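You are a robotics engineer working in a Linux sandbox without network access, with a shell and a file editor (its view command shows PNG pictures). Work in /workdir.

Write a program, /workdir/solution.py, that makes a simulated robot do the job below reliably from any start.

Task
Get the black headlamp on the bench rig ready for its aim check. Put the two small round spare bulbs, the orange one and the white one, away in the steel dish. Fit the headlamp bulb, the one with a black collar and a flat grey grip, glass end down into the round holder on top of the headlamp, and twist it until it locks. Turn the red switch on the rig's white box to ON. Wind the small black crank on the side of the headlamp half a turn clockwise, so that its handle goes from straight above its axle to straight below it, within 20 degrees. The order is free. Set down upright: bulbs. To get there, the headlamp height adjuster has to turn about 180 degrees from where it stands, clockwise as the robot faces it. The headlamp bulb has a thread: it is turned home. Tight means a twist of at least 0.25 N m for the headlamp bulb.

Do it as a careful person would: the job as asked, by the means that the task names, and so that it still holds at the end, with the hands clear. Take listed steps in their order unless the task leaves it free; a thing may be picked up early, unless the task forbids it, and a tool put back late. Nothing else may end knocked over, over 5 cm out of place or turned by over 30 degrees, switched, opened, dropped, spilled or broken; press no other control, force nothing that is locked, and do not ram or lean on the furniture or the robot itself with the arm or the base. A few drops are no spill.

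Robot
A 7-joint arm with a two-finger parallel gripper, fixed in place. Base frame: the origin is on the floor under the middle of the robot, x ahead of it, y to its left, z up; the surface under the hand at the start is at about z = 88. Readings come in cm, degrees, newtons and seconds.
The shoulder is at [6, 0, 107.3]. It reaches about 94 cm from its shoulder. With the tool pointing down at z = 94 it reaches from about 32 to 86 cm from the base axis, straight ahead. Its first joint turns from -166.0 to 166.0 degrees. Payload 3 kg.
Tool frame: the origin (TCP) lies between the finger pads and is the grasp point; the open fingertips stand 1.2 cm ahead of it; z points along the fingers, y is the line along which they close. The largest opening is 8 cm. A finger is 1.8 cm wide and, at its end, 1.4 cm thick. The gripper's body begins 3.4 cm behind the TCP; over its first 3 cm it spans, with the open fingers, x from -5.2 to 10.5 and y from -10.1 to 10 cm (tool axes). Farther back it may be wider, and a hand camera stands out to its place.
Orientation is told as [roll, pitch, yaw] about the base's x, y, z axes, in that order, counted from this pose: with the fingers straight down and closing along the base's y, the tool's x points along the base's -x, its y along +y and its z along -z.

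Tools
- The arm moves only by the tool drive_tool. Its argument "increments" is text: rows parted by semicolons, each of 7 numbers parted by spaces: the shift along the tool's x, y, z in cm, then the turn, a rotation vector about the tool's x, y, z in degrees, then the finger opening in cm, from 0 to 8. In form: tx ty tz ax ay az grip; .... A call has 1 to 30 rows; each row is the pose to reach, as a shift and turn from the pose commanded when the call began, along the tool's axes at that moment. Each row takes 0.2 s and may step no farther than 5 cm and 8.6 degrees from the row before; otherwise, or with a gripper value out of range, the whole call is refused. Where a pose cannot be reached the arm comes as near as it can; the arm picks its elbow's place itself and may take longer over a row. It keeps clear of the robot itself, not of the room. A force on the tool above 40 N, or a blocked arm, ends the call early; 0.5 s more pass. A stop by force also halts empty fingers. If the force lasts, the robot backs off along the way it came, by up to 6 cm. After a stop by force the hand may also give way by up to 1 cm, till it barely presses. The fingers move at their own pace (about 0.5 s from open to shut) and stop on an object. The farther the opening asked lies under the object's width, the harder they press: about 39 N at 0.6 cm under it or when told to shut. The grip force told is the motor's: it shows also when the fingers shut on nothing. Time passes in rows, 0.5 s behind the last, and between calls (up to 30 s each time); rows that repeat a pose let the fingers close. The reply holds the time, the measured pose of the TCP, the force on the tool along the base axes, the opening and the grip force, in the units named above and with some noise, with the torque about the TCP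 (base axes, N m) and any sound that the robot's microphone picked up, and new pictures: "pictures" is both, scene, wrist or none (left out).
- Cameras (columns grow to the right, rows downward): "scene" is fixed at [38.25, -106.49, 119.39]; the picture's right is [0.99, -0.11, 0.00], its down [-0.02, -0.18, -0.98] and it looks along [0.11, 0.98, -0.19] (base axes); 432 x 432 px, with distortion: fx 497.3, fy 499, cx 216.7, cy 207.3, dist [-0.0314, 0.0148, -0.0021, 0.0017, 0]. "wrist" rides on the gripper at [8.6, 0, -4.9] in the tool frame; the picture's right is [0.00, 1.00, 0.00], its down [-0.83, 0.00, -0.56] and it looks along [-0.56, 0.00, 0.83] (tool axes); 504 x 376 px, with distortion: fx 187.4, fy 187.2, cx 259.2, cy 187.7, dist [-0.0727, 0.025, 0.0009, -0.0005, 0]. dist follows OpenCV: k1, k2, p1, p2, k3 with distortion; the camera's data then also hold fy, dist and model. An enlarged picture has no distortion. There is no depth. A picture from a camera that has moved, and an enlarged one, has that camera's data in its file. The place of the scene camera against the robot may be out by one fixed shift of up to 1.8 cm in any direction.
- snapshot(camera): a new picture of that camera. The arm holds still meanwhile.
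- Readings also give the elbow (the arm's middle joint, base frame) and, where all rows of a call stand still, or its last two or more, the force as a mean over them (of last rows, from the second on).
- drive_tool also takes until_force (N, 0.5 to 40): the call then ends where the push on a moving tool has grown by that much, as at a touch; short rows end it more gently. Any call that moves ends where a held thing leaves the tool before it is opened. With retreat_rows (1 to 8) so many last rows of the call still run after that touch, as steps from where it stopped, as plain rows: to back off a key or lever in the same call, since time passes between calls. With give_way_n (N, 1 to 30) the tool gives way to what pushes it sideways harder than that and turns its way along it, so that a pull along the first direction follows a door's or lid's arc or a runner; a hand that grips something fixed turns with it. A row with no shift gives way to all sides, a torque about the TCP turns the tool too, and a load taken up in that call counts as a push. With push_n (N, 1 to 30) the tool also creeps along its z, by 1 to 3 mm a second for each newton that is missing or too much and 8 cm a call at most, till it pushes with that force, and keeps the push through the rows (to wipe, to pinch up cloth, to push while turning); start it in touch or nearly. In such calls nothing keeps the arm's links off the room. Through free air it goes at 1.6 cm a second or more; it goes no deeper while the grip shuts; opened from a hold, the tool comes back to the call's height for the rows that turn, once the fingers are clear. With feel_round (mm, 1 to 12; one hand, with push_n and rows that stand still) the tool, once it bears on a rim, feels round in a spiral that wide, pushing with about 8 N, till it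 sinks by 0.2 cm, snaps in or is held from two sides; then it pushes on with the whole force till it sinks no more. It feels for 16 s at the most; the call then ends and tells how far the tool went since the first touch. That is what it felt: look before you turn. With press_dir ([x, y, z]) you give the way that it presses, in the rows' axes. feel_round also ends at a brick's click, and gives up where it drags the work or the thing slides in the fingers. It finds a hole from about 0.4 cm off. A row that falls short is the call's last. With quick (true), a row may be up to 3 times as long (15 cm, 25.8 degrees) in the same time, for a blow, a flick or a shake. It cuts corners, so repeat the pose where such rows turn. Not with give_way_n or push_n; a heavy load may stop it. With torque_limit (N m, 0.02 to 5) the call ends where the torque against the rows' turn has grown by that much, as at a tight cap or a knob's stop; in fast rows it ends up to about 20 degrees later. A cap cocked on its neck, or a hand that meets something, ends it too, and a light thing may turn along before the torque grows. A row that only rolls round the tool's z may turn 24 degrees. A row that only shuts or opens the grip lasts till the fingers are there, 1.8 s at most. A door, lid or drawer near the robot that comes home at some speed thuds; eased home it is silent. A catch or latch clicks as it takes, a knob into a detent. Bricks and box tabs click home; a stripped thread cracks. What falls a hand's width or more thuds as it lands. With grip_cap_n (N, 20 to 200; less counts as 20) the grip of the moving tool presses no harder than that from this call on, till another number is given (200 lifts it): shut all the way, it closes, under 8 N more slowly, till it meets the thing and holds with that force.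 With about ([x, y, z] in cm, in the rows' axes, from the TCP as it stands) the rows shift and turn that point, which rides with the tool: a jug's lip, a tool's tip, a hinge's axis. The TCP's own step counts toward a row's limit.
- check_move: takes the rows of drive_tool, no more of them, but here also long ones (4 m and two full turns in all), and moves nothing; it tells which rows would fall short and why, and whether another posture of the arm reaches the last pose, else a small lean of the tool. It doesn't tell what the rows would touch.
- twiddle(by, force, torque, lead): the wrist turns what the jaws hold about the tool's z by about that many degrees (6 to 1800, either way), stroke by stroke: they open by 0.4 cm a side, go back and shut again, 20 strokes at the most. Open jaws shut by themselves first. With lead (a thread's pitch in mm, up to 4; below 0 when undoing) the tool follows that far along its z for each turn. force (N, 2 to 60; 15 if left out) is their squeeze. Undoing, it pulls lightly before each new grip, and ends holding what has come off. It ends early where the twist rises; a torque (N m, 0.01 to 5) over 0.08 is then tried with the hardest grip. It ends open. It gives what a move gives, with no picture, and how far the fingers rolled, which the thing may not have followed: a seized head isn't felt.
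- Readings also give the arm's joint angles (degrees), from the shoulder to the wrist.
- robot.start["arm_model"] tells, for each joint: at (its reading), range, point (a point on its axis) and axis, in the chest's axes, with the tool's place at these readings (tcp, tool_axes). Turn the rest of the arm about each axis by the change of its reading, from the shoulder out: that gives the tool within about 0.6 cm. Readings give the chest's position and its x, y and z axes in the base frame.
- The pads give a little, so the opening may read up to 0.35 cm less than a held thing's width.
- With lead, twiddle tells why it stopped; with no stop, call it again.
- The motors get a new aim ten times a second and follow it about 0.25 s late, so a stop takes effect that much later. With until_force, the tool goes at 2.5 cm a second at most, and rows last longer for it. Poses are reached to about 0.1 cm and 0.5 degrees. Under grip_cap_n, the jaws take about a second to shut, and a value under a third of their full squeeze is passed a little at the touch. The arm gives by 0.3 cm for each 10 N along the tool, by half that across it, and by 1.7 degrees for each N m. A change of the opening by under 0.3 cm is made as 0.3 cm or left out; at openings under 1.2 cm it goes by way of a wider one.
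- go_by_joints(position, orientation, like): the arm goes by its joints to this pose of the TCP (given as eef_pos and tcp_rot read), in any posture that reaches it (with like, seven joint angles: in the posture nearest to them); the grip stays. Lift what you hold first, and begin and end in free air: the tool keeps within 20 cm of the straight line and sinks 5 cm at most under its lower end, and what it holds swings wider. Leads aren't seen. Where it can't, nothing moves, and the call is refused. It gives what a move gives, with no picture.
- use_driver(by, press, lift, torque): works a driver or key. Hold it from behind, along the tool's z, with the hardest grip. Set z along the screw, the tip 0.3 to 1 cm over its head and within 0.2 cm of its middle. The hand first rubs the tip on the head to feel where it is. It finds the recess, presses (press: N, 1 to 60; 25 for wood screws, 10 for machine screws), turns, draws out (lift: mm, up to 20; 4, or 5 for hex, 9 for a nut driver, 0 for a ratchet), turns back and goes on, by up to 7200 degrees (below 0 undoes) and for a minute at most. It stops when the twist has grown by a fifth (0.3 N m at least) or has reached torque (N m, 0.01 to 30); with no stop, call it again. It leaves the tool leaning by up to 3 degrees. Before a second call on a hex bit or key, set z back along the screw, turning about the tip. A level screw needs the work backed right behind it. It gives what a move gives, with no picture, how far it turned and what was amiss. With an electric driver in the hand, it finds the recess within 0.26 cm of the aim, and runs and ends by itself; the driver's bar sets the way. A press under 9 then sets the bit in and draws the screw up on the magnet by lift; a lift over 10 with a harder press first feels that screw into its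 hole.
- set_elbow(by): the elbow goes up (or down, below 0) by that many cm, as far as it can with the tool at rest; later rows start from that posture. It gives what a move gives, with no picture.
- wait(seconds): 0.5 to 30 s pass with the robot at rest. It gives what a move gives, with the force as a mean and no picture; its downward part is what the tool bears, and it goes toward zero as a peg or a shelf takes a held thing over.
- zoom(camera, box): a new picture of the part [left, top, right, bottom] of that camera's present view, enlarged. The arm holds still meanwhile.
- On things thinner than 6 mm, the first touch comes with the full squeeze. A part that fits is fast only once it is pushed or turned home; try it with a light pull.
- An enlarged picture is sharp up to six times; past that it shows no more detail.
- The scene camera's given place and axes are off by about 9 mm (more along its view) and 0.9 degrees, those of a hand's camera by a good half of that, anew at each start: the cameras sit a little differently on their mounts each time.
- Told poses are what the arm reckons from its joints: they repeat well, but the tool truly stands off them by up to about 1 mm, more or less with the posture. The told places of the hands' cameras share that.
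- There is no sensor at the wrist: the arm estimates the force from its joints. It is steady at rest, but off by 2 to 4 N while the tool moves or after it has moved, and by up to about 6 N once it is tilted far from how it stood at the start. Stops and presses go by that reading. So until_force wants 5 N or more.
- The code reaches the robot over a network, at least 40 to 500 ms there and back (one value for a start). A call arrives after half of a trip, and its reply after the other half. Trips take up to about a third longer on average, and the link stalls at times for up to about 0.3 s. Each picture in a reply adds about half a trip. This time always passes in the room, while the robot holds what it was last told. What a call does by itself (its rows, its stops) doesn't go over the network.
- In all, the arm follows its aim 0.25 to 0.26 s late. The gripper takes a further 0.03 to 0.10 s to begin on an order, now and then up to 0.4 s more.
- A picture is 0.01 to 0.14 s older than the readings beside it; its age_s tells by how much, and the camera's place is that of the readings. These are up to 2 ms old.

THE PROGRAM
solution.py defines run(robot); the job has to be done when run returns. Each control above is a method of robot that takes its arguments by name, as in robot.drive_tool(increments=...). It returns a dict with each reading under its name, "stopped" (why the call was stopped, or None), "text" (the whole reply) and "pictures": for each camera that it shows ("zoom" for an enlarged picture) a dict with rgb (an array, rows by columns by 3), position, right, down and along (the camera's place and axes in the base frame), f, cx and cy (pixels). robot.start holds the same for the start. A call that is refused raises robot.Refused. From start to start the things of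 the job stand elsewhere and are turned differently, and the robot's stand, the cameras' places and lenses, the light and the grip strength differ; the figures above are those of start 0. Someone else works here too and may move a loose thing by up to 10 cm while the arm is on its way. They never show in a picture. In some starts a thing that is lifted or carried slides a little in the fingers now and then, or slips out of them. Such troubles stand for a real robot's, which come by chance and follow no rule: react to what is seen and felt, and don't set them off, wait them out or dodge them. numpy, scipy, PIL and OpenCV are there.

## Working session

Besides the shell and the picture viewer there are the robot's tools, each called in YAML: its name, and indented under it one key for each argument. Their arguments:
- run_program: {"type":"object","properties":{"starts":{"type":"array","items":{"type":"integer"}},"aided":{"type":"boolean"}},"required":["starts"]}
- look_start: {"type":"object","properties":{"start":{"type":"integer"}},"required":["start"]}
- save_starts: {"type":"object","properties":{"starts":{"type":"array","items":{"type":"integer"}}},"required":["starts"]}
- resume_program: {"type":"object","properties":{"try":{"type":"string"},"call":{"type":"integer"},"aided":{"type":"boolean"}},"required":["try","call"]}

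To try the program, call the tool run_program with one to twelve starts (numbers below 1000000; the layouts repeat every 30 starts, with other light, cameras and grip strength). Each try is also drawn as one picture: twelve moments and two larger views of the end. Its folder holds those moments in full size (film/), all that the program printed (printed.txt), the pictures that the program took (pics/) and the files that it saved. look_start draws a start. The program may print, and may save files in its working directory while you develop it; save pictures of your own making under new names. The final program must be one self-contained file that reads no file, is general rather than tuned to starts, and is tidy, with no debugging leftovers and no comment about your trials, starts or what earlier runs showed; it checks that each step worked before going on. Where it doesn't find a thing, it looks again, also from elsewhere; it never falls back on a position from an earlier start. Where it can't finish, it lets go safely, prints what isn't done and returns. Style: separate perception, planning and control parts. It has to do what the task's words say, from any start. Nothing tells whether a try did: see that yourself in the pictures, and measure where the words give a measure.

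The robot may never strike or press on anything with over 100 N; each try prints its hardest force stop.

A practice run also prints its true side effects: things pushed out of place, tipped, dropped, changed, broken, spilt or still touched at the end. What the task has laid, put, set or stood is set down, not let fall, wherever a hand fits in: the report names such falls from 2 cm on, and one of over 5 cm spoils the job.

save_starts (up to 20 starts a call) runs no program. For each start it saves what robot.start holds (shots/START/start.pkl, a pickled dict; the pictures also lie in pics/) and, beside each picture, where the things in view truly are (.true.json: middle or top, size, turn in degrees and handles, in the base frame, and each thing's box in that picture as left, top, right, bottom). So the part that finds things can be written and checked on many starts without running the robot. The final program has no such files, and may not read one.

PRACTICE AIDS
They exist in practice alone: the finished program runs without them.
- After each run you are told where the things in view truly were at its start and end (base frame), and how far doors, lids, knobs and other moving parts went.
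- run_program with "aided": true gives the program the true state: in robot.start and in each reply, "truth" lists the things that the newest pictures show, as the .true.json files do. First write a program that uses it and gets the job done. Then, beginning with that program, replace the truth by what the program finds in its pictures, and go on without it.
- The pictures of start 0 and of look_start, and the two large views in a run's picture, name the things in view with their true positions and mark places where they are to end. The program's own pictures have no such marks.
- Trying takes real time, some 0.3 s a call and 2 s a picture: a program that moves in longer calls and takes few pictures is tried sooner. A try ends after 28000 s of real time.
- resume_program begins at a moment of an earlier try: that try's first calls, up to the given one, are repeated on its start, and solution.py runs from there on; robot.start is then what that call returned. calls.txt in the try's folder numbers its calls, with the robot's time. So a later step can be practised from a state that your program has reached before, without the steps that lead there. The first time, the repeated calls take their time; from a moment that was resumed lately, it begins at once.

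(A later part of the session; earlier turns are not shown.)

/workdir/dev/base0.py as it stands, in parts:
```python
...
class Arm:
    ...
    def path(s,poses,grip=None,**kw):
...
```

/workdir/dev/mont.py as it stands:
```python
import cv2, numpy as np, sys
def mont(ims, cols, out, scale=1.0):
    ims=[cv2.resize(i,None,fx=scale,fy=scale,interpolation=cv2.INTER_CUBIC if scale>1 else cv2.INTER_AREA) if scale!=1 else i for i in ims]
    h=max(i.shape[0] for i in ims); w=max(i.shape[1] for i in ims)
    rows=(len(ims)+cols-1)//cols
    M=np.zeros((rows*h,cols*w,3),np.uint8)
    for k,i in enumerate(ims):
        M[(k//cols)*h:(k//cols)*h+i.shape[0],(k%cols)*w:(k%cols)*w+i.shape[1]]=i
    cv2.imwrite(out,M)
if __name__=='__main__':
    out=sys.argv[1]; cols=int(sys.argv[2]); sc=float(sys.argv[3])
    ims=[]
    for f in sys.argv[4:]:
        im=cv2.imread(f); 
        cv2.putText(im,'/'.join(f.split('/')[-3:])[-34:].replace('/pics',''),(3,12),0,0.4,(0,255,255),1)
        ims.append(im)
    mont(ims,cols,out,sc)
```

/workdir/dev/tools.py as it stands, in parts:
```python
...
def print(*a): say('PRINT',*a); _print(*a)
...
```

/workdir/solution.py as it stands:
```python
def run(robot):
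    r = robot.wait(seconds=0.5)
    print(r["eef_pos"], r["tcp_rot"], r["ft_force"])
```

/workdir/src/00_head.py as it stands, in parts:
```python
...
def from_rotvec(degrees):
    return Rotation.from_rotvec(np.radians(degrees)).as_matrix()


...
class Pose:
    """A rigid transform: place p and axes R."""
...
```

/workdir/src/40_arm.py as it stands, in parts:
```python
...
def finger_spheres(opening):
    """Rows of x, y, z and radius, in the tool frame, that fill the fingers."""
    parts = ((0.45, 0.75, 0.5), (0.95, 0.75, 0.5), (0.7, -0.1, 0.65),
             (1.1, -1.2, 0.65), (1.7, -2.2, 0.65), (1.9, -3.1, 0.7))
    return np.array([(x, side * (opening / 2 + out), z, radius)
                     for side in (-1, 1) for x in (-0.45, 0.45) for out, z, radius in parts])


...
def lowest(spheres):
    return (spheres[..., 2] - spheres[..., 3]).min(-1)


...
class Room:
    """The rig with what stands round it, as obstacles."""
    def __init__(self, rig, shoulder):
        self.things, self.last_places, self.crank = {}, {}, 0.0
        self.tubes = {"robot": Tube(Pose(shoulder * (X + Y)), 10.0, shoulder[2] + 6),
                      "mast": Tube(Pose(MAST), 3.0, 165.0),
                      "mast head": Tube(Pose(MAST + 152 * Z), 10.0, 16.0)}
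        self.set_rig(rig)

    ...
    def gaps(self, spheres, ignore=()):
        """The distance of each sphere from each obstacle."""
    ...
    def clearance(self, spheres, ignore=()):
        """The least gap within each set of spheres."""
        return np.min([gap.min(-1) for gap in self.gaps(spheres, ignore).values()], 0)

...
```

```bash
cd /workdir && python3 dev/final.py && cat src/10_model.py && cat src/70_job.py
```

```text
unused: ['run']
unknown: set()
1952 lines; long: []
Nothing is done: drive_tool was refused ('smoke').


# ======================================================================================
# What the things look like (rig frame)
# ======================================================================================

BENCH_Z = 88.0
BENCH_X = (-48.0, -17.0)
BENCH_Y = (-48.0, 48.0)

LABEL_X, LABEL_Y, LABEL_Z = -14.1, (-37.88, -30.12), (93.05, 99.95)
SWITCH_AXLE = np.array([-14.1, -34.0, 96.0])
SWITCH_OFF, SWITCH_ON = -45.0, 45.0
SWITCH_FRONT_X, SWITCH_THICKNESS = -16.6, 1.06

CRANK_AXLE = np.array([-12.1, -1.0, 99.0])
CRANK_RADIUS, HANDLE_RADIUS, HANDLE_X = 3.8, 1.06, (-22.1, -14.3)

HOLDER_TOP, HOLDER_BORE, HOLDER_RADIUS = 107.7, 1.7, 2.4
SEAT_Z, MOST_TWIST = 105.3, 98.0

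# The headlamp bulb's frame: origin at its foot, z up to the grip, y across the flat grip.
CAGE_RADIUS, COLLAR_RADIUS, COLLAR_Z = 1.31, 1.96, (2.56, 3.72)
TAB_HALF_WIDTH, TAB_THICKNESS, TAB_TOP = 1.68, 1.2, 6.33

GLOBE_RADIUS, SPARE_DROOP = 1.22, 8.0
DISH_RADIUS, DISH_BORE, DISH_HEIGHT, DISH_FLOOR = 7.4, 6.2, 4.2, 1.4


@dataclass
class Part:
    """A convex piece of a thing, and the tone in which it stands out from its ground."""
    corners: np.ndarray
    tone: str
    weight: float = 1.0
    solid: bool = True


def lathe(profile, frame=Pose(), sides=24):
    """The corners of a body of revolution about z; the profile holds (z, radius) pairs."""
    angles = np.linspace(0, 2 * np.pi, sides, endpoint=False)
    return frame([(r * np.cos(a), r * np.sin(a), z) for z, r in profile for a in angles])


def block(*spans):
    return np.array(list(itertools.product(*spans)), float)


def disc(radius, low, high, chamfer):
    return lathe([(low, radius - chamfer), (low + chamfer, radius),
                  (high - chamfer, radius), (high, radius - chamfer)], sides=32)


def chamfered(corners, chamfer):
    inward = chamfer * np.sign(corners.mean(0) - corners)
    return np.vstack([corners + inward * (1 - axis) for axis in (X, Y, Z)])


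LABEL = Part(block([0], np.subtract(LABEL_Y, SWITCH_AXLE[1]), np.subtract(LABEL_Z, SWITCH_AXLE[2])), "warm")
POINTER = Part(lathe([(LABEL_X - SWITCH_FRONT_X, 0.22)], Pose(1.45 * Z, turn(Y, -90))), "cool")
HOLDER = [Part(lathe([(0, HOLDER_BORE)]), "dark"), Part(lathe([(0, HOLDER_RADIUS)]), "any", 0.5, False)]
HANDLE = Part(lathe([(CRANK_AXLE[0] - x, HANDLE_RADIUS) for x in (HANDLE_X[0], -15.5)],
                    Pose(CRANK_RADIUS * Z, turn(Y, -90))), "any")
CAGE_RING = Part(disc(CAGE_RADIUS, 0.05, 0.29, 0.07), "any", solid=False)
COLLAR = Part(disc(COLLAR_RADIUS, *COLLAR_Z, 0.15), "dark")
TAB = Part(chamfered(block((-TAB_HALF_WIDTH, TAB_HALF_WIDTH), (-TAB_THICKNESS / 2, TAB_THICKNESS / 2),
                           (COLLAR_Z[1], TAB_TOP)), 0.3), "any", 0.5)


@dataclass
class Tube:
    """A cylinder that stands on the origin of a frame; its bore, if any, widens by `flare`."""
    frame: Pose
    radius: float
    length: float
    bore: float = 0.0
    flare: float = 0.0


@dataclass
class Kind:
    """A loose thing.

    It is spotted by its marks, (tone, points), at any of the yaws, and measured by the outline
    of its parts, at any of the rolls and with some play about its axes. The hull stands for it
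    on the bench, and the spheres do so in the hand.
    """
    parts: list
    marks: list
    yaws: range
    hull: Tube
    spheres: np.ndarray = None
    grip_width: float = 0.0
    rest_height: float = 0.0
    warmth: tuple = (-0.5, 0.5)
    rolls: tuple = (0,)
    play: tuple = (0, 0, 12)


def spare_kind(tone, globe_mark, warmth):
    """A lying spare bulb: origin in the middle of its globe, x from its base to the globe."""
    axis = Pose(R=turn(Y, 90 - SPARE_DROOP))
    pear = lathe(((1.2, 0.3), (0.85, 0.9), (0.3, 1.2), (-0.3, 1.2), (-1.85, 0.72)), axis)
    base = lathe(((-1.85, 0.73), (-3.55, 0.73)), axis)
    return Kind(
        [Part(pear, tone), Part(base, "warm")],
        [(globe_mark, block((-0.5, 0.5), (-0.5, 0.5), [0])), ("warm", axis(block([0], [0], (-2.4, -3.1))))],
        range(0, 360, 20), Tube(axis @ Pose(-3.55 * Z), GLOBE_RADIUS, 4.75),
        np.array([(*axis(z * Z), radius) for z, radius in ((0, GLOBE_RADIUS), (-1.5, 0.9), (-3.0, 0.8))]),
        2 * GLOBE_RADIUS, GLOBE_RADIUS, warmth)


# The headlamp bulb's frame in that of the fallen one, whose origin is the middle of its collar.
LAID = Pose(-np.mean(COLLAR_Z) * X, turn(Y, 90))

KINDS = {
    "orange bulb": spare_kind("warm", "amber", (0.55, np.inf)),
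    "white bulb": spare_kind("any", "pale", (-0.5, 0.45)),
    "dish": Kind(
        [Part(lathe([(DISH_HEIGHT, DISH_RADIUS)], sides=48), "any", solid=False),
         Part(lathe([(DISH_FLOOR - 0.1, DISH_BORE)], sides=48), "any", 0.5, solid=False)],
        [("edge", lathe([(DISH_HEIGHT, DISH_RADIUS)]))],
        range(1), Tube(Pose(), DISH_RADIUS, DISH_HEIGHT, DISH_BORE, 0.6), warmth=(-np.inf, np.inf), play=(0, 0, 0)),
    "headlamp bulb": Kind(
        [COLLAR, TAB],
        [("dark", lathe([(3.3, 1.6)], sides=10)), ("light", block((-1, 0, 1), [0], (5.0, 5.8)))],
        range(0, 180, 30), Tube(Pose(), COLLAR_RADIUS, TAB_TOP),
        np.array([(0, 0, 1.3, CAGE_RADIUS), (0, 0, 3.2, COLLAR_RADIUS)]), TAB_THICKNESS),
    "fallen bulb": Kind(
        [replace(part, corners=LAID(part.corners)) for part in (COLLAR, TAB, CAGE_RING)],
        [("dark", block([0], (-1.5, -1.1, 1.1, 1.5), [0.6])), ("edge", block((-0.6, 0.6), (-1.4, 0, 1.4), [1.2])),
         ("pale", block((1.3, 2.0, 2.7), [0], [0.4])), ("edge", block((1.2, 2.0, 3.0), (-0.7, 0.7), [0.3])),
         ("edge", lathe([(0.15, 1.25)], LAID, 8))],
        range(0, 360, 20), Tube(LAID, COLLAR_RADIUS, TAB_TOP),
        np.array([(-2, 0, 0, CAGE_RADIUS), (0, 0, 0, COLLAR_RADIUS), (2, 0, 0, TAB_HALF_WIDTH)]),
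        2 * COLLAR_RADIUS, COLLAR_RADIUS, rolls=(0, 45, 90, 135), play=(20, 10, 12)),
}
SPARES = ("orange bulb", "white bulb")
BULB_FORMS = ("headlamp bulb", "fallen bulb")


def forms(name):
    """The kinds as which a thing may turn up."""
    return BULB_FORMS if name in BULB_FORMS else (name,)


# Opposite corners of the boxes that stand fast.
FIXTURES = {
    "bench": ((-48.5, -200, 0), (10, 200, BENCH_Z)),
    "wall": ((9, -200, 0), (40, 200, 300)),
    "rig plate": ((-16.1, -41.5, 80), (10, 11, 89.9)),
    "white box": ((-14.2, -41, 90), (4, -27, 108.5)),
    "headlamp": ((-12, -11, 92.3), (6, 7, 105)),
    "headlamp lens": ((-10.5, -12.8, 93.5), (4.5, -10, 104)),
    "headlamp stand": ((-8, -6, 80), (3, 4.5, 93)),
    "blue plate": ((-20, 19, 80), (10, 100, 90.4)),
    "blue box": ((-19, 19, 90), (6, 50, 118)),
    "blue controls": ((-22.3, 21, 93.5), (-18, 50, 110.5)),
    "belt drive": ((-27, 42, 88), (10, 100, 114)),
    "load tester": ((-16, -200, 80), (10, -56.5, 112)),
    "cables": ((-42, -200, 80), (-12, -50.5, 90)),
}


class Job:
    """The steps of the job. Each one checks its own work, and can be tried again."""

    ROUNDS, TRIES = 3, 3

    def __init__(self, scout):
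        self.scout, self.handler, self.pilot = scout, Handler(scout), scout.pilot
        self.driver, self.planner, self.room = scout.driver, scout.pilot.planner, scout.room
        self.steps = {
            "fit the headlamp bulb": self.fit_bulb,
            "put the orange bulb away": functools.partial(self.put_away, "orange bulb"),
            "put the white bulb away": functools.partial(self.put_away, "white bulb"),
            "turn the switch to ON": self.turn_switch,
            "wind the crank": self.wind_crank,
        }

    def carry_out(self):
        """Does the steps and comes back to those that fail; tells which are left undone."""
        undone = list(self.steps)
        for _ in range(self.ROUNDS):
            undone = [title for title in undone if not self.attempt(title)]
            if not undone:
                break
        undone += [f"put the {name} away" for name in SPARES
                   if f"put the {name} away" not in undone and not self.attempt(f"put the {name} away")]
        self.free_the_hand()
        with contextlib.suppress(Failed):
            self.scout.go(SURVEY[0])
        return undone

    def attempt(self, title):
        for _ in range(self.TRIES):
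            try:
                self.steps[title]()
                return True
            except Failed as trouble:
                print(f"Trying to {title}: {trouble}.")
                with contextlib.suppress(Failed):
                    self.handler.check_hold()
                if isinstance(trouble, Cramped):
                    self.free_the_hand()
        self.free_the_hand()
        return False

    def free_the_hand(self):
        for _ in range(self.TRIES):
            with contextlib.suppress(Failed):
                self.handler.check_hold()
                if self.handler.holding:
                    self.handler.lay_aside()

    # ---- The spare bulbs ----

    def put_away(self, name):
        handler, planner = self.handler, self.planner
        self.scout.locate("dish")
        if handler.holding != name:
            if self.lies_in_dish(name):
                return
            grasps = functools.partial(spare_grasps, planner, name, spare_flip_costs(planner, name))
            handler.pick_up(name, grasps, GENTLE_GRIP)
        handler.set_down(handler.close_in("dish", lambda dish: spare_releases(planner, name, handler.held, dish),
                                          f"lay the {name} in the dish"))
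        if not self.lies_in_dish(name):
            raise Failed(f"the {name} lies outside the dish")

    def lies_in_dish(self, name):
        """Looks the dish and the bulb up, unless the bulb is known to lie elsewhere."""
        if self.room.is_put_away(name):
            self.scout.search("dish")
            self.scout.glance(name)
        return self.room.is_put_away(self.scout.locate(name))

    # ---- The headlamp bulb ----

    def fit_bulb(self):
        name, handler = "headlamp bulb", self.handler
        if handler.holding != name:
            self.stand_bulb()
            lean_costs = bulb_lean_costs(self.planner)
            plan = handler.close_in(name, lambda bulb: bulb_grasps(lean_costs, bulb), f"take the {name}")
            handler.take(name, plan, FULL_GRIP)
            handler.hold(name, squared(handler.held))
        plan = self.line_up_bulb()
        self.seat_bulb(plan)
        seated = self.driver.aim
        if not self.twist_bulb(seated):
            self.draw_bulb(seated)
            raise Failed(f"the {name} did not lock")
        handler.release(plan.legs[-1].opening)
        self.driver.move(self.driver.aim.shifted(4 * Z), step=1.0)

    def stand_bulb(self):
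        """Stands the headlamp bulb on the bench if it has fallen over."""
        for _ in range(4):
            self.free_the_hand()
            if self.scout.locate("headlamp bulb") != "fallen bulb":
                return
            self.handler.pick_up("fallen bulb", functools.partial(collar_grasps, self.room.rig), FULL_GRIP)
        raise Failed("the headlamp bulb does not stay standing")

    def line_up_bulb(self):
        """Brings the bulb over the holder, going by how it is seen to sit in the fingers."""
        name, handler = "headlamp bulb", self.handler
        for _ in range(4):
            believed = handler.held
            plan = self.pilot.begin(bulb_fittings(self.room.rig, believed), f"fit the {name}")
            seen = self.scout.bulb_in_hand(believed)
            if seen is None:
                break
            handler.hold(name, squared(seen))
            if handler.held.is_near(believed, 0.25, 2):
                return plan.moved(in_hand=handler.held @ believed.inv())
        handler.check_hold()
        handler.lay_aside()
        raise Failed(f"the {name} does not sit well in the fingers")

    def seat_bulb(self, plan):
        """Lowers the bulb till its collar rests on the holder, and rocks it into the thread."""
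        driver, seated = self.driver, plan.legs[0].poses[0]
        driver.settle(seated.shifted((HOLDER_TOP + 0.4 - SEAT_Z) * Z))
        driver.move(driver.aim.shifted((SEAT_Z - HOLDER_TOP - 1.2) * Z), step=0.15, until_force=7)
        self.handler.check_hold()
        if driver.pose.p[2] > seated.p[2] + 0.5:
            driver.move(plan.stage, step=1.0)
            raise Failed("the headlamp bulb did not go into its holder")
        rest = seated.shifted((driver.pose.p[2] - seated.p[2]) * Z)
        circle = [rest.shifted(turn(Z, angle) @ (0.18 * X)) for angle in range(0, 361, 45)]
        driver.move(*circle, rest, step=0.1, until_force=15)

    def twist_bulb(self, seated):
        """Turns the bulb clockwise till it is so tight that it forces the jaws apart."""
        driver, snug = self.driver, self.driver.gap
        for angle in (*range(20, 81, 20), *np.arange(84, MOST_TWIST + 1, 2)):
            if not driver.move(seated.turned(Z, -angle, self.room.rig.p), swing=5, rest=1):
                break
            if driver.gap > snug + 0.08:
                return angle > 80
        return False

    def draw_bulb(self, seated):
        """Turns the bulb back under a light pull till it comes out of the holder."""
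        driver, pulled = self.driver, seated.shifted(0.4 * Z)
        for _ in range(4):
            driver.move(driver.aim.shifted((pulled.p[2] - driver.aim.p[2]) * Z), pulled,
                        step=0.3, swing=3, torque_limit=0.6)
            if driver.move(driver.aim.shifted(4 * Z), step=0.3, until_force=12):
                return
        self.handler.release(TAB_THICKNESS + 2.4)
        driver.move(driver.aim.shifted(4 * Z), step=1.0)

    # ---- The switch and the crank ----

    def turn_switch(self):
        angle = self.scout.switch_angle()
        if angle < SWITCH_ON - 12:
            self.handler.work(self.pilot.begin(switch_turns(self.room.rig, angle), "turn the switch"))
            if self.scout.switch_angle() < SWITCH_ON - 12:
                raise Failed("the switch does not point to ON")

    def wind_crank(self):
        room = self.room
        left = 180 - self.scout.crank_angle()
        strokes = int(np.ceil(abs(left) / 65)) if abs(left) > 8 else 0
        for _ in range(strokes):
            plan = self.pilot.begin(crank_strokes(room.rig, room.crank, left / strokes), "wind the crank")
            turned = self.handler.work(plan)
            room.set_crank(room.crank + turned)
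            if abs(turned - left / strokes) > 8:
                raise Failed("the crank did not follow the hand")
        if strokes and abs(180 - self.scout.crank_angle()) > 8:
            raise Failed("the crank's handle is not straight below its axle")


def run(robot):
    driver, arm = Driver(robot), Kinematics(robot.start)
    try:
        room = Room(find_bearings(driver), arm.shoulder)
        scout = Scout(Pilot(driver, Planner(arm, room)))
        scout.set_up()
    except Failed as trouble:
        print(f"Nothing is done: {trouble}.")
        return
    undone = Job(scout).carry_out()
    print("Not done: " + "; ".join(undone) + "." if undone else "The headlamp is ready for its aim check.")
```

look_start:
  start: 7

```text
time_s: 0.0
eef_pos: [41.02, 24.37, 123.17]
tcp_rot: [0.0, 0.0, 0.0]
ft_force: [0.0, 0.0, 0.0]
ft_torque: [0.0, 0.0, 0.0]
finger_gap: 8.0
finger_force: 0.1
joint angles: [30.1, -23.8, 3.7, 119.5, 1.5, 84.2, 33.4]
elbow: [1.21, -2.12, 139.5]
chest position: [0.01, 0.0, 107.31]
chest axes: [[1.0, 0.0, 0.0], [0.0, 1.0, 0.0], [0.0, 0.0, 1.0]]
pictures: runs/052_start7/pics/000_scene.png, runs/052_start7/pics/000_wrist.png
```

```bash
cd /workdir && ls runs/049_start247 runs/049_start247/film; python3 dev/mont.py /tmp/m.png 2 1.6 runs/052_start7/pics/000_scene.png runs/052_start7/pics/000_wrist.png; cat dev/flank.py | head -80
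```

```text
runs/049_start247:
calls.txt
film
film.png
pics
printed.txt
solution.py

runs/049_start247/film:
00_0s.png
01_17s.png
02_41s.png
03_61s.png
04_107s.png
05_129s.png
06_165s.png
07_195s.png
08_246s.png
09_290s.png
10_360s.png
11_402s.png
def fast_spheres(tr,tip,rig):
    R=Rotation.from_euler('ZY',np.column_stack([tr[:,0],-tr[:,1]]),degrees=True).as_matrix()@FINGERS_DOWN@Rotation.from_euler('x',tr[:,2:3],degrees=True).as_matrix()
    S=np.vstack([HAND,finger_spheres(8)]); C=np.einsum('nij,kj->nki',R,S[:,:3])
    p=np.asarray(tip)-R@np.array([-0.9,-5.4,1.0])
    return np.dstack([rig(C+p[:,None]),np.broadcast_to(S[:,3],C.shape[:2])]),p,R
def edge_pose(room,tip,lift=0.3):
    def merit(tr):
        S=fast_spheres(tr,tip,room.rig)[0]
        return np.minimum(room.clearance(S,('bench',)),lowest(S)-88-lift)
    b,m=climb(merit,list(itertools.product(range(80,121,5),range(5,40,5),(-5,0,5,10))),(3,3,3),12,200,0.7)
    S,p,R=fast_spheres(b[None],tip,room.rig); return room.rig@Pose(p[0],R[0]),m,b
def go_(robot):
    robot.start=dict(robot.start,pictures=robot.snapshot(camera='wrist')['pictures']); driver=Driver(robot)
    rig=Pose((68.59,54.45,0),turn(Z,45)); room=Room(rig,np.array([6,0,107.3]))
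    def state(tag):
        F=np.array(robot.last['ft_force'])@rig.R; T=np.array(robot.last['ft_torque'])@rig.R
        robot.snapshot(camera='wrist'); t=TRUTH['brake light bulb']; B=rig.inv()@true_pose('white bulb')
        say('BULB',tag,'edge',rig.inv()(driver.pose((-0.9,-5.4,1.0))),'F',F.round(0),T.round(1),'|',B.p[:2],'h%.0f'%heading(B.R[:,0]),'tilt',t['tilt'],t['foot_top_z']); return B
    B=state('start')
    if MODE=='top':
        for k in range(2):
            P,m,b=edge_pose(room,(B.p[0]+0.0,B.p[1]-0.1,90.6),0.9); say('BULB plan',m,b)
            driver.move(P.shifted(rig.R@(-4,0,1.5)),P.shifted(1.2*Z),step=0.5,until_force=8)
            driver.move(P.shifted(-0.6*Z),step=0.15,until_force=6); state('touch'); Q=driver.pose
            for d in (0.4,0.8,1.2,1.6,2.0):
                driver.move(Q.shifted(rig.R@(-d,0,-0.15-0.12*d*d)),step=0.2,until_force=15); state('d%.1f'%d)
            driver.move(driver.pose.shifted(2*Z),step=0.5); B=state('up')
    else:
        for k in range(3):
            r=1.22; c=np.array([B.p[0],19-r,89.1]); th0=np.radians(12)
            def at(phi,press): return c+(-r*phi-(r-press)*np.sin(th0+phi),-(r-press)*np.cos(th0+phi),0)
            P,m,b=edge_pose(room,at(0,0)); say('BULB plan',m,b)
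            driver.move(P.shifted(rig.R@(-3,-0.9,2.5)),P.shifted(rig.R@(-2.5,-0.9,0)),P.shifted(rig.R@(-1.5,-0.7,0)),step=0.5,until_force=8)
            driver.move(P.shifted(rig.R@(-0.5,-0.5,0)),P.shifted(rig.R@(0,0.15,0)),step=0.1,until_force=6); state('touch'); off=driver.pose.p-P.p
            for phi in (0,15,30,45,60):
                Q,m,b=edge_pose(room,at(np.radians(phi),0.13))
                driver.move(Q.shifted(off),step=0.15,swing=1.5,until_force=15); state('phi%d m%.2f'%(phi,m))
            driver.move(driver.pose.shifted(rig.R@(-1.0,-0.5,0)),step=0.5); B=state('off')
```

View /tmp/m.png

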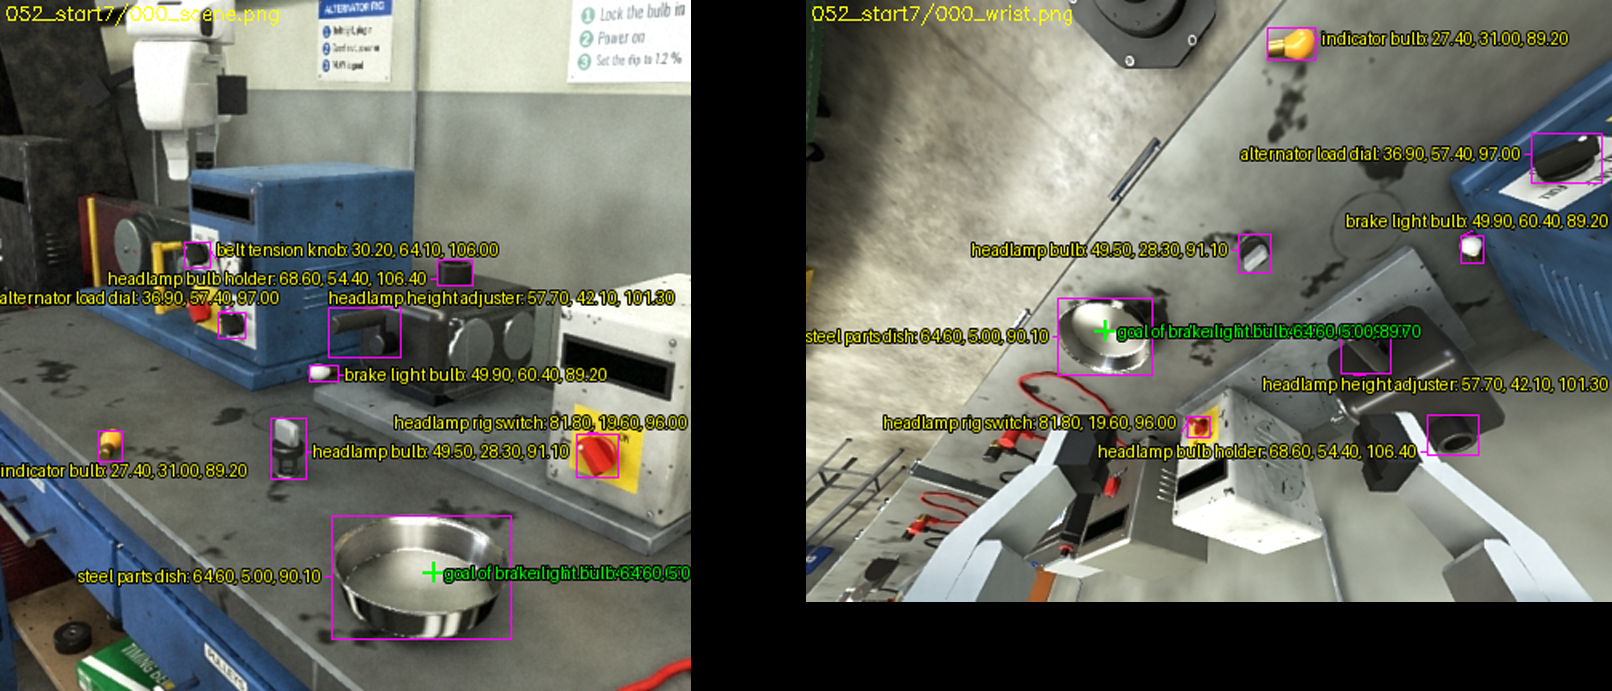

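View /workdir/runs/049_start247/film.png

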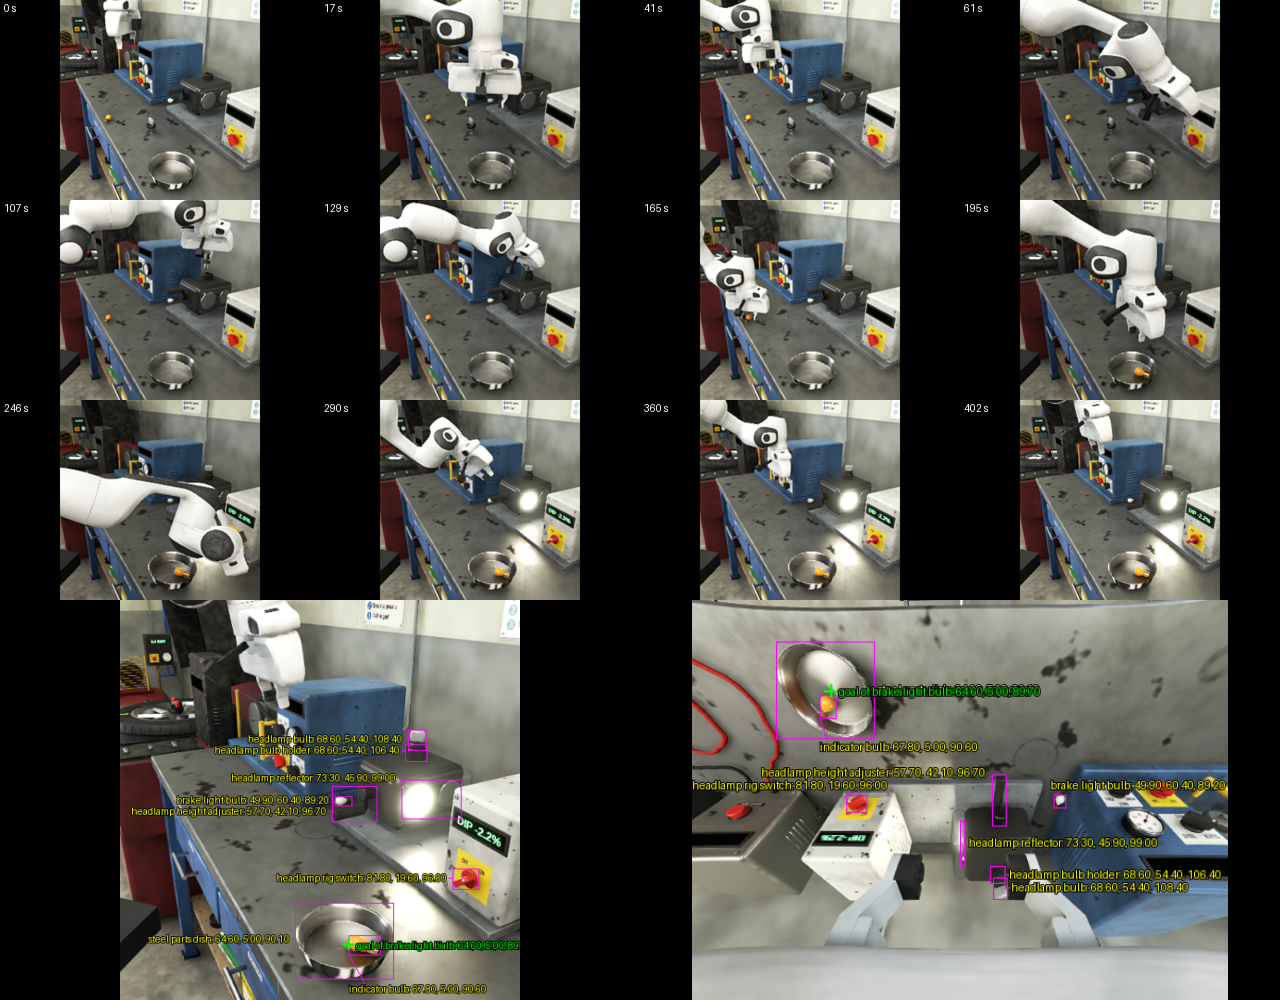

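```bash
cd /workdir && cat dev/lib.py | head -40; cat > /tmp/glob.py <<'EOF'
import sys; sys.path.insert(0,'/workdir')
from solution import *
rig=Pose()
room=Room(rig,np.array([-80,0,107.3]))
for k in ("robot","mast","mast head"): room.tubes.pop(k)
rng=np.random.default_rng(0)
def spheres(Rs,g,T,sx):
    F0=finger_spheres(0); sg=np.sign(F0[:,1])
    n=len(Rs); F=np.repeat(F0[None],n,0); F[:,:,1]+=sg*g[:,None]/2
    S=np.concatenate([np.repeat(HAND[None],n,0),F],1)
    tip=np.column_stack([sx*0.45,(g/2+0.45),np.full(n,0.75)])*np.array([1,1,1])
    return S,tip
def evaluate(P,T,side,sx):
    Rs=Rotation.from_rotvec(P[:,:3]).as_matrix(); g=np.clip(P[:,3],0,8)
    S,tip=spheres(Rs,g,T,sx); tip[:,1]*=side
    C=np.einsum('nij,nkj->nki',Rs,S[:,:,:3]-tip[:,None])+T
    W=np.dstack([C,S[:,:,3]])
    return np.minimum(room.clearance(W,('bench',)),lowest(W)-88+0.1),W
def search(T):
    res=[]
    for side in (-1,1):
      for sx in (-1,1):
        R=Rotation.random(12000,random_state=1); R=R[R.as_matrix()[:,2,2]<0.2]
        P=np.column_stack([R.as_rotvec(),rng.choice([0,0,3,6,8,8],len(R))])
        m=np.concatenate([evaluate(P[i:i+1000],T,side,sx)[0] for i in range(0,len(P),1000)])
        for i in np.argsort(-m)[:6]:
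            b,mb=P[i],m[i]; s=np.array([.12,.12,.12,1.5])
            for it in range(14):
                Q=b+rng.normal(size=(100,4))*s; Q[:,3]=np.clip(Q[:,3],0,8); q=evaluate(Q,T,side,sx)[0]
                if q.max()>mb: b,mb=Q[q.argmax()],q.max()
                s*=0.8
            res.append((mb,side,sx,b))
    res.sort(key=lambda r:-r[0]); seen=[]
    for mb,side,sx,b in res:
        R=Rotation.from_rotvec(b[:3]).as_matrix()
        if any(np.abs(R-r).max()<0.3 for r in seen): continue
        seen.append(R)
        W=evaluate(b[None],T,side,sx)[1]; gaps={k:round(float(v.min()),2) for k,v in room.gaps(W).items() if v.min()<mb+0.3}
        print('  m%.2f'%mb,side,sx,'g%.1f'%b[3],'x',R[:,0].round(2),'y',R[:,1].round(2),'z',R[:,2].round(2),gaps)
        if len(seen)>=5: break
for T in [(-8.3,17.2,90.2),(-4,13.7,89.8)]:
    print(T); search(np.array(T))
EOF
cd /tmp && mv glob.py gsearch.py && time python3 gsearch.py
```

```text
import glob,pickle,json,sys,time
for f in sorted(glob.glob('/workdir/src/*.py')): exec(compile(open(f).read(),f,'exec'))
np.set_printoptions(precision=2,suppress=True,linewidth=170)
def true_things(i):
    T={}
    for c in ['scene','wrist']:
        for t in json.load(open(f'/workdir/shots/{i%30}/pics/000_{c}.true.json'))['things']: T[t['name']]=t
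    return T
def true_rig(i):
    h=true_things(i)['headlamp bulb holder']; yaw=h['yaw']-90; R=turn(Z,yaw)
    b=R.T@np.array([*h['centre'][:2],0]); b=np.array([np.round(b[0]),np.round(b[1]),0])
    return Pose(R@b,R)
def start(i): return pickle.load(open(f'/workdir/shots/{i}/start.pkl','rb'))
def save(path,rgb,s=1):
    im=rgb[...,::-1] if rgb.ndim==3 else rgb
    cv2.imwrite(path,cv2.resize(np.ascontiguousarray(im),None,fx=s,fy=s,interpolation=cv2.INTER_CUBIC))
def grid_img(ims,cols):
    h=max(i.shape[0] for i in ims); w=max(i.shape[1] for i in ims); rows=(len(ims)+cols-1)//cols
    M=np.zeros((rows*h,cols*w,3),np.uint8)
    for k,i in enumerate(ims): M[(k//cols)*h:(k//cols)*h+i.shape[0],(k%cols)*w:(k%cols)*w+i.shape[1]]=i
    return M
(-8.3, 17.2, 90.2)Traceback (most recent call last):
  File "/tmp/gsearch.py", line 42, in <module>
    print(T); search(np.array(T))
              ~~~~~~^^^^^^^^^^^^^
  File "/tmp/gsearch.py", line 25, in search
    m=np.concatenate([evaluate(P[i:i+1000],T,side,sx)[0] for i in range(0,len(P),1000)])
                      ~~~~~~~~^^^^^^^^^^^^^^^^^^^^^^^
  File "/tmp/gsearch.py", line 15, in evaluate
    S,tip=spheres(Rs,g,T,sx); tip[:,1]*=side
          ~~~~~~~^^^^^^^^^^^
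  File "/tmp/gsearch.py", line 11, in spheres
    tip=np.column_stack([sx*0.45,(g/2+0.45),np.full(n,0.75)])*np.array([1,1,1])
        ~~~~~~~~~~~~~~~^^^^^^^^^^^^^^^^^^^^^^^^^^^^^^^^^^^^^^
    return _nx.concatenate(arrays, 1)
           ~~~~~~~~~~~~~~~^^^^^^^^^^^
ValueError: all the input array dimensions except for the concatenation axis must match exactly, but along dimension 0, the array at index 0 has size 1 and the array at index 1 has size 1000

real	0m0.687s
user	0m0.639s
sys	0m0.107s
```

```bash
cd /tmp && sed -i 's/tip=np.column_stack(\[sx\*0.45,/tip=np.column_stack([np.full(n,sx*0.45),/' gsearch.py && time python3 gsearch.py
```

```text
(-8.3, 17.2, 90.2)
  m-0.35 -1 -1 g8.0 x [ 0.07 -0.9  -0.43] y [-0.98  0.01 -0.19] z [ 0.17  0.44 -0.88] {'bench': -0.45, 'headlamp': -0.35, 'blue box': -0.35}
  m-0.58 -1 1 g1.6 x [ 0.26 -0.87 -0.43] y [-0.85  0.   -0.52] z [ 0.45  0.5  -0.74] {'bench': -0.39, 'rig plate': -0.47, 'headlamp': -0.58, 'blue box': -0.57}
  m-0.64 1 1 g6.9 x [ 0.1  -0.83 -0.55] y [-0.52  0.42 -0.74] z [ 0.85  0.36 -0.39] {'bench': -0.72, 'rig plate': -0.64, 'headlamp': -0.63, 'blue plate': -0.59, 'blue box': -0.48}
  m-1.17 1 -1 g6.7 x [-0.04 -0.92 -0.38] y [-0.95 -0.08  0.29] z [-0.3   0.37 -0.88] {'bench': -0.99, 'headlamp': -1.17, 'blue box': -1.17}
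  m-1.24 1 1 g3.9 x [ 0.65 -0.74 -0.16] y [-0.58 -0.35 -0.73] z [ 0.49  0.57 -0.66] {'rig plate': -1.19, 'headlamp': -1.24, 'blue box': -1.23}
(-4, 13.7, 89.8)
  m-0.59 -1 -1 g8.0 x [-0.32 -0.91 -0.25] y [-0.91  0.37 -0.19] z [ 0.26  0.17 -0.95] {'bench': -0.69, 'headlamp': -0.59, 'blue box': -0.59}
  m-0.66 -1 1 g2.5 x [-0.24 -0.9  -0.36] y [-0.75  0.41 -0.52] z [ 0.61  0.14 -0.78] {'bench': -0.74, 'headlamp': -0.66, 'blue plate': -0.64, 'blue box': -0.63}
  m-0.90 1 -1 g8.0 x [-0.41 -0.84 -0.36] y [-0.29  0.49 -0.82] z [ 0.86 -0.23 -0.45] {'bench': -0.99, 'headlamp': -0.9, 'blue plate': -0.68, 'blue box': -0.9}
  m-1.22 1 -1 g8.0 x [ 0.56 -0.77 -0.3 ] y [-0.82 -0.56 -0.09] z [-0.09  0.3  -0.95] {'wall': -1.22, 'headlamp': -1.22, 'blue box': -1.22}
  m-1.40 1 -1 g3.6 x [-0.64  0.7  -0.31] y [0.59 0.71 0.39] z [ 0.5   0.06 -0.87] {'rig plate': -1.39, 'headlamp': -1.4, 'blue box': -1.4}
real	0m19.011s
user	0m17.992s
sys	0m0.620s
```

```bash
cat > /tmp/gs2.py <<'EOF'
import sys; sys.path.insert(0,'/workdir')
from solution import *
rig=Pose()
room=Room(rig,np.array([-80,0,107.3]))
for k in ("robot","mast","mast head"): room.tubes.pop(k)
rng=np.random.default_rng(0)
def evaluate(P,T,S,tip):
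    Rs=Rotation.from_rotvec(P[:,:3]).as_matrix()
    C=np.einsum('nij,kj->nki',Rs,S[:,:3]-tip)+T
    W=np.dstack([C,np.broadcast_to(S[:,3],C.shape[:2])])
    return np.minimum(room.clearance(W,('bench',)),lowest(W)-88),W
def search(T,ang):
    d=np.array([np.cos(np.radians(ang)),0,np.sin(np.radians(ang))]); g=np.array([0,0,0.3])
    S=np.vstack([HAND,finger_spheres(2.44),[[*g,1.22]]]); tip=g+3.0*d
    res=[]
    R=Rotation.random(12000,random_state=1); R=R[R.as_matrix()[:,2,2]<0.2]
    P=R.as_rotvec()
    m=np.concatenate([evaluate(P[i:i+1000],T,S,tip)[0] for i in range(0,len(P),1000)])
    for i in np.argsort(-m)[:6]:
        b,mb=P[i],m[i]; s=np.array([.12,.12,.12])
        for it in range(14):
            Q=b+rng.normal(size=(100,3))*s; q=evaluate(Q,T,S,tip)[0]
            if q.max()>mb: b,mb=Q[q.argmax()],q.max()
            s*=0.8
        res.append((mb,b))
    res.sort(key=lambda r:-r[0]); mb,b=res[0]
    R=Rotation.from_rotvec(b[:3]).as_matrix()
    W=evaluate(b[None],T,S,tip)[1]; gaps={k:round(float(v.min()),2) for k,v in room.gaps(W).items() if v.min()<mb+0.3}
    print('  ang',ang,'m%.2f'%mb,'x',R[:,0].round(2),'y',R[:,1].round(2),'z',R[:,2].round(2),'base dir',(R@d).round(2),gaps)
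for T in [(-7.9,17.3,90.3),(-3.5,13.7,89.3),(-6,15,89.3),(-6,17.5,89.3)]:
    print(T)
    for ang in (172,155,142,90,54): search(np.array(T),ang)
EOF
cd /tmp && time python3 gs2.py
```

```text
(-7.9, 17.3, 90.3)
  ang 172 m-0.22 x [-0.15 -0.95 -0.27] y [-0.83  0.27 -0.48] z [ 0.53  0.15 -0.83] base dir [0.23 0.96 0.16] {'bench': -0.22, 'headlamp': -0.22, 'blue box': -0.22}
  ang 155 m-0.13 x [-0.08 -0.96 -0.28] y [-0.79  0.23 -0.57] z [ 0.61  0.18 -0.77] base dir [ 0.33  0.94 -0.07] {'bench': -0.12, 'headlamp': -0.13, 'blue box': -0.13}
  ang 142 m-0.11 x [-0.03 -0.95 -0.3 ] y [-0.77  0.21 -0.6 ] z [ 0.64  0.21 -0.74] base dir [ 0.42  0.88 -0.22] {'bench': -0.05, 'headlamp': -0.11, 'blue box': -0.11}
  ang 90 m-0.31 x [ 0.08 -0.86 -0.5 ] y [-0.7   0.31 -0.64] z [ 0.71  0.41 -0.58] base dir [ 0.71  0.41 -0.58] {'bench': -0.3, 'rig plate': -0.31, 'headlamp': -0.3, 'blue box': -0.31}
  ang 54 m-0.69 x [ 0.28 -0.83 -0.48] y [-0.69  0.17 -0.7 ] z [ 0.66  0.53 -0.53] base dir [ 0.7  -0.06 -0.71] {'bench': -0.66, 'headlamp': -0.69, 'blue box': -0.69}
(-3.5, 13.7, 89.3)
  ang 172 m-1.03 x [-0.47 -0.87 -0.14] y [-0.68  0.46 -0.56] z [ 0.55 -0.17 -0.81] base dir [0.55 0.84 0.03] {'bench': -0.98, 'rig plate': -1.03, 'headlamp': -1.03, 'blue box': -1.03}
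  ang 155 m-0.72 x [-0.45 -0.88 -0.16] y [-0.67  0.45 -0.59] z [ 0.59 -0.15 -0.79] base dir [ 0.66  0.73 -0.19] {'bench': -0.68, 'rig plate': -0.72, 'headlamp': -0.71, 'blue box': -0.71}
  ang 142 m-0.32 x [-0.41 -0.89 -0.17] y [-0.68  0.43 -0.6 ] z [ 0.61 -0.13 -0.79] base dir [ 0.7   0.62 -0.35] {'bench': -0.31, 'rig plate': -0.28, 'headlamp': -0.32, 'blue box': -0.32}
  ang 90 m-0.59 x [-0.28 -0.9  -0.35] y [-0.61  0.44 -0.66] z [ 0.74  0.03 -0.67] base dir [ 0.74  0.03 -0.67] {'bench': -0.59, 'headlamp': -0.59, 'blue plate': -0.4, 'blue box': -0.59}
  ang 54 m-0.93 x [-0.16 -0.88 -0.44] y [-0.6   0.44 -0.67] z [ 0.79  0.16 -0.6 ] base dir [ 0.54 -0.39 -0.74] {'bench': -0.93, 'headlamp': -0.92, 'blue plate': -0.93, 'blue box': -0.75}
(-6, 15, 89.3)
  ang 172 m-0.39 x [-0.35 -0.93 -0.06] y [-0.83  0.34 -0.43] z [ 0.42 -0.1  -0.9 ] base dir [ 0.41  0.91 -0.06] {'bench': -0.38, 'rig plate': -0.39, 'headlamp': -0.38, 'blue box': -0.38}
  ang 155 m0.15 x [-0.35 -0.93 -0.11] y [-0.81  0.36 -0.46] z [ 0.47 -0.07 -0.88] base dir [ 0.51  0.82 -0.27] {'bench': 0.16, 'rig plate': 0.23, 'headlamp': 0.15, 'blue box': 0.17}
  ang 142 m0.29 x [-0.27 -0.95 -0.16] y [-0.77  0.31 -0.56] z [ 0.58 -0.03 -0.82] base dir [ 0.57  0.73 -0.38] {'bench': 0.29, 'headlamp': 0.29, 'blue box': 0.29}
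  ang 90 m-0.26 x [-0.09 -0.94 -0.32] y [-0.71  0.28 -0.64] z [ 0.7   0.17 -0.7 ] base dir [ 0.7   0.17 -0.7 ] {'bench': -0.2, 'headlamp': -0.26, 'blue box': -0.26}
  ang 54 m-0.65 x [ 0.04 -0.91 -0.42] y [-0.7   0.27 -0.66] z [ 0.71  0.32 -0.63] base dir [ 0.6  -0.28 -0.75] {'bench': -0.65, 'headlamp': -0.65, 'blue box': -0.65}
(-6, 17.5, 89.3)
  ang 172 m-0.74 x [-0.34 -0.9  -0.26] y [-0.87  0.41 -0.29] z [ 0.37  0.13 -0.92] base dir [0.39 0.91 0.13] {'bench': -0.74, 'headlamp': -0.74, 'blue box': -0.74}
  ang 155 m-0.52 x [-0.22 -0.92 -0.32] y [-0.82  0.35 -0.45] z [ 0.53  0.17 -0.83] base dir [ 0.42  0.91 -0.06] {'bench': -0.51, 'headlamp': -0.52, 'blue box': -0.52}
  ang 142 m-0.47 x [-0.13 -0.93 -0.34] y [-0.78  0.31 -0.54] z [ 0.61  0.2  -0.77] base dir [ 0.47  0.86 -0.2 ] {'bench': -0.46, 'headlamp': -0.47, 'blue box': -0.47}
  ang 90 m-0.78 x [ 0.08 -0.89 -0.44] y [-0.73  0.25 -0.63] z [ 0.68  0.38 -0.63] base dir [ 0.68  0.38 -0.63] {'bench': -0.78, 'headlamp': -0.78, 'blue box': -0.77}
  ang 54 m-0.74 x [ 0.29 -0.84 -0.46] y [-0.75  0.1  -0.65] z [ 0.59  0.54 -0.6 ] base dir [ 0.65 -0.06 -0.76] {'bench': -0.71, 'headlamp': -0.74, 'blue box': -0.73}
real	0m43.454s
user	0m42.154s
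sys	0m1.175s
```

```bash
cd /tmp && sed -e 's/g=np.array(\[0,0,0.3\])/g=np.zeros(3)/' -e 's/finger_spheres(2.44),\[\[\*g,1.22\]\]\]); tip=g+3.0\*d/finger_spheres(1.2),[[*(2.3*d),1.96]]]); tip=4.5*d/' -e 's/^for T in .*/for T in [(-7.6,17.0,90.5),(-3.2,13.7,89.4),(-6,15,89.4),(-5,17.2,89.4),(0,15,89.4)]:/' -e 's/(172,155,142,90,54)/(135,120,105,90,70)/' gs2.py > gs3.py && python3 gs3.py | cut -c1-200
```

```text
(-7.6, 17.0, 90.5)
  ang 135 m0.56 x [-0.03 -0.98 -0.19] y [-0.74  0.15 -0.65] z [ 0.67  0.12 -0.73] base dir [ 0.5   0.78 -0.39] {'bench': 0.57, 'headlamp': 0.57, 'blue box': 0.56}
  ang 120 m0.46 x [ 0.04 -0.97 -0.24] y [-0.72  0.14 -0.68] z [ 0.69  0.2  -0.69] base dir [ 0.58  0.66 -0.48] {'bench': 0.52, 'headlamp': 0.47, 'blue box': 0.46}
  ang 105 m0.35 x [ 0.1  -0.94 -0.32] y [-0.7   0.16 -0.7 ] z [ 0.71  0.29 -0.64] base dir [ 0.66  0.52 -0.54] {'bench': 0.37, 'headlamp': 0.35, 'blue box': 0.36}
  ang 90 m0.30 x [ 0.14 -0.89 -0.43] y [-0.69  0.22 -0.69] z [ 0.71  0.39 -0.59] base dir [ 0.71  0.39 -0.59] {'bench': 0.3, 'headlamp': 0.3, 'blue box': 0.31}
  ang 70 m0.03 x [ 0.2  -0.83 -0.52] y [-0.67  0.27 -0.69] z [ 0.72  0.49 -0.5 ] base dir [ 0.74  0.17 -0.65] {'bench': 0.05, 'rig plate': 0.14, 'headlamp': 0.03, 'blue box': 0.03}
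(-3.2, 13.7, 89.4)
  ang 135 m-0.33 x [-0.4  -0.91 -0.12] y [-0.69  0.39 -0.61] z [ 0.6  -0.16 -0.78] base dir [ 0.71  0.53 -0.47] {'rig plate': -0.33, 'headlamp': -0.32, 'blue box': -0.33}
  ang 120 m0.09 x [-0.37 -0.91 -0.17] y [-0.68  0.39 -0.62] z [ 0.63 -0.11 -0.77] base dir [ 0.73  0.36 -0.58] {'rig plate': 0.09, 'headlamp': 0.1, 'blue box': 0.1}
  ang 105 m0.07 x [-0.29 -0.93 -0.24] y [-0.64  0.37 -0.68] z [ 0.72 -0.05 -0.7 ] base dir [ 0.77  0.19 -0.61] {'bench': 0.07, 'headlamp': 0.07, 'blue box': 0.07}
  ang 90 m-0.20 x [-0.23 -0.92 -0.31] y [-0.61  0.39 -0.69] z [ 0.76  0.03 -0.65] base dir [ 0.76  0.03 -0.65] {'bench': -0.19, 'headlamp': -0.2, 'blue plate': 0.06, 'blue box': -0.2}
  ang 70 m-0.65 x [-0.15 -0.9  -0.41] y [-0.57  0.42 -0.71] z [ 0.81  0.13 -0.57] base dir [ 0.71 -0.19 -0.68] {'bench': -0.65, 'headlamp': -0.65, 'blue plate': -0.63, 'blue box': -0.54}
(-6, 15, 89.4)
  ang 135 m0.62 x [-0.26 -0.96 -0.08] y [-0.8   0.26 -0.55] z [ 0.55 -0.08 -0.83] base dir [ 0.57  0.63 -0.53] {'bench': 0.62, 'rig plate': 0.66, 'headlamp': 0.62, 'blue box': 0.62}
  ang 120 m0.68 x [-0.16 -0.98 -0.14] y [-0.74  0.21 -0.64] z [ 0.65  0.01 -0.76] base dir [ 0.64  0.49 -0.59] {'bench': 0.68, 'headlamp': 0.68, 'blue box': 0.68}
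  ang 105 m0.41 x [-0.08 -0.98 -0.2 ] y [-0.72  0.2  -0.66] z [ 0.69  0.09 -0.72] base dir [ 0.69  0.34 -0.64] {'bench': 0.46, 'headlamp': 0.41, 'blue box': 0.41}
  ang 90 m0.11 x [-0.01 -0.96 -0.27] y [-0.7   0.2  -0.69] z [ 0.72  0.18 -0.68] base dir [ 0.72  0.18 -0.68] {'bench': 0.15, 'headlamp': 0.11, 'blue box': 0.11}
  ang 70 m-0.14 x [-0.01 -0.88 -0.47] y [-0.65  0.36 -0.67] z [ 0.76  0.3  -0.58] base dir [ 0.71 -0.02 -0.71] {'bench': -0.14, 'headlamp': -0.13, 'blue plate': 0.12, 'blue box': -0.13}
(-5, 17.2, 89.4)
  ang 135 m-0.16 x [-0.2  -0.94 -0.28] y [-0.73  0.33 -0.59] z [ 0.65  0.09 -0.76] base dir [ 0.6   0.73 -0.34] {'bench': -0.16, 'headlamp': -0.15, 'blue box': -0.16}
  ang 120 m-0.33 x [-0.12 -0.94 -0.33] y [-0.71  0.31 -0.63] z [ 0.69  0.16 -0.7 ] base dir [ 0.66  0.6  -0.44] {'bench': -0.32, 'headlamp': -0.33, 'blue box': -0.33}
  ang 105 m-0.55 x [-0.05 -0.92 -0.38] y [-0.69  0.31 -0.66] z [ 0.73  0.23 -0.65] base dir [ 0.71  0.46 -0.53] {'bench': -0.5, 'headlamp': -0.55, 'blue box': -0.55}
  ang 90 m-0.59 x [ 0.07 -0.91 -0.4 ] y [-0.69  0.25 -0.68] z [ 0.72  0.33 -0.61] base dir [ 0.72  0.33 -0.61] {'bench': -0.55, 'headlamp': -0.59, 'blue box': -0.57}
  ang 70 m-0.89 x [ 0.16 -0.86 -0.48] y [-0.66  0.26 -0.7 ] z [ 0.73  0.43 -0.53] base dir [ 0.74  0.11 -0.66] {'bench': -0.88, 'headlamp': -0.88, 'blue box': -0.89}
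(0, 15, 89.4)
  ang 135 m-1.14 x [-0.43 -0.83 -0.35] y [-0.56  0.55 -0.62] z [ 0.71 -0.07 -0.7 ] base dir [ 0.8   0.54 -0.25] {'bench': -1.12, 'headlamp': -1.14, 'blue box': -1.12}
  ang 120 m-1.08 x [-0.35 -0.85 -0.39] y [-0.55  0.52 -0.65] z [ 0.76 -0.01 -0.65] base dir [ 0.83  0.41 -0.37] {'bench': -1.07, 'headlamp': -1.08, 'blue plate': -0.85, 'blue box': -1.06}
  ang 105 m-1.03 x [-0.27 -0.87 -0.42] y [-0.55  0.5  -0.67] z [ 0.79  0.05 -0.61] base dir [ 0.83  0.27 -0.48] {'bench': -1.01, 'headlamp': -1.03, 'blue plate': -0.93, 'blue box': -0.99}
  ang 90 m-0.99 x [-0.18 -0.88 -0.44] y [-0.55  0.46 -0.69] z [ 0.81  0.12 -0.57] base dir [ 0.81  0.12 -0.57] {'bench': -0.98, 'headlamp': -0.99, 'blue plate': -0.97, 'blue box': -0.83}
  ang 70 m-0.95 x [-0.06 -0.88 -0.47] y [-0.57  0.41 -0.71] z [ 0.82  0.23 -0.53] base dir [ 0.75 -0.09 -0.66] {'bench': -0.94, 'headlamp': -0.95, 'blue plate': -0.94, 'blue box': -0.84}
```

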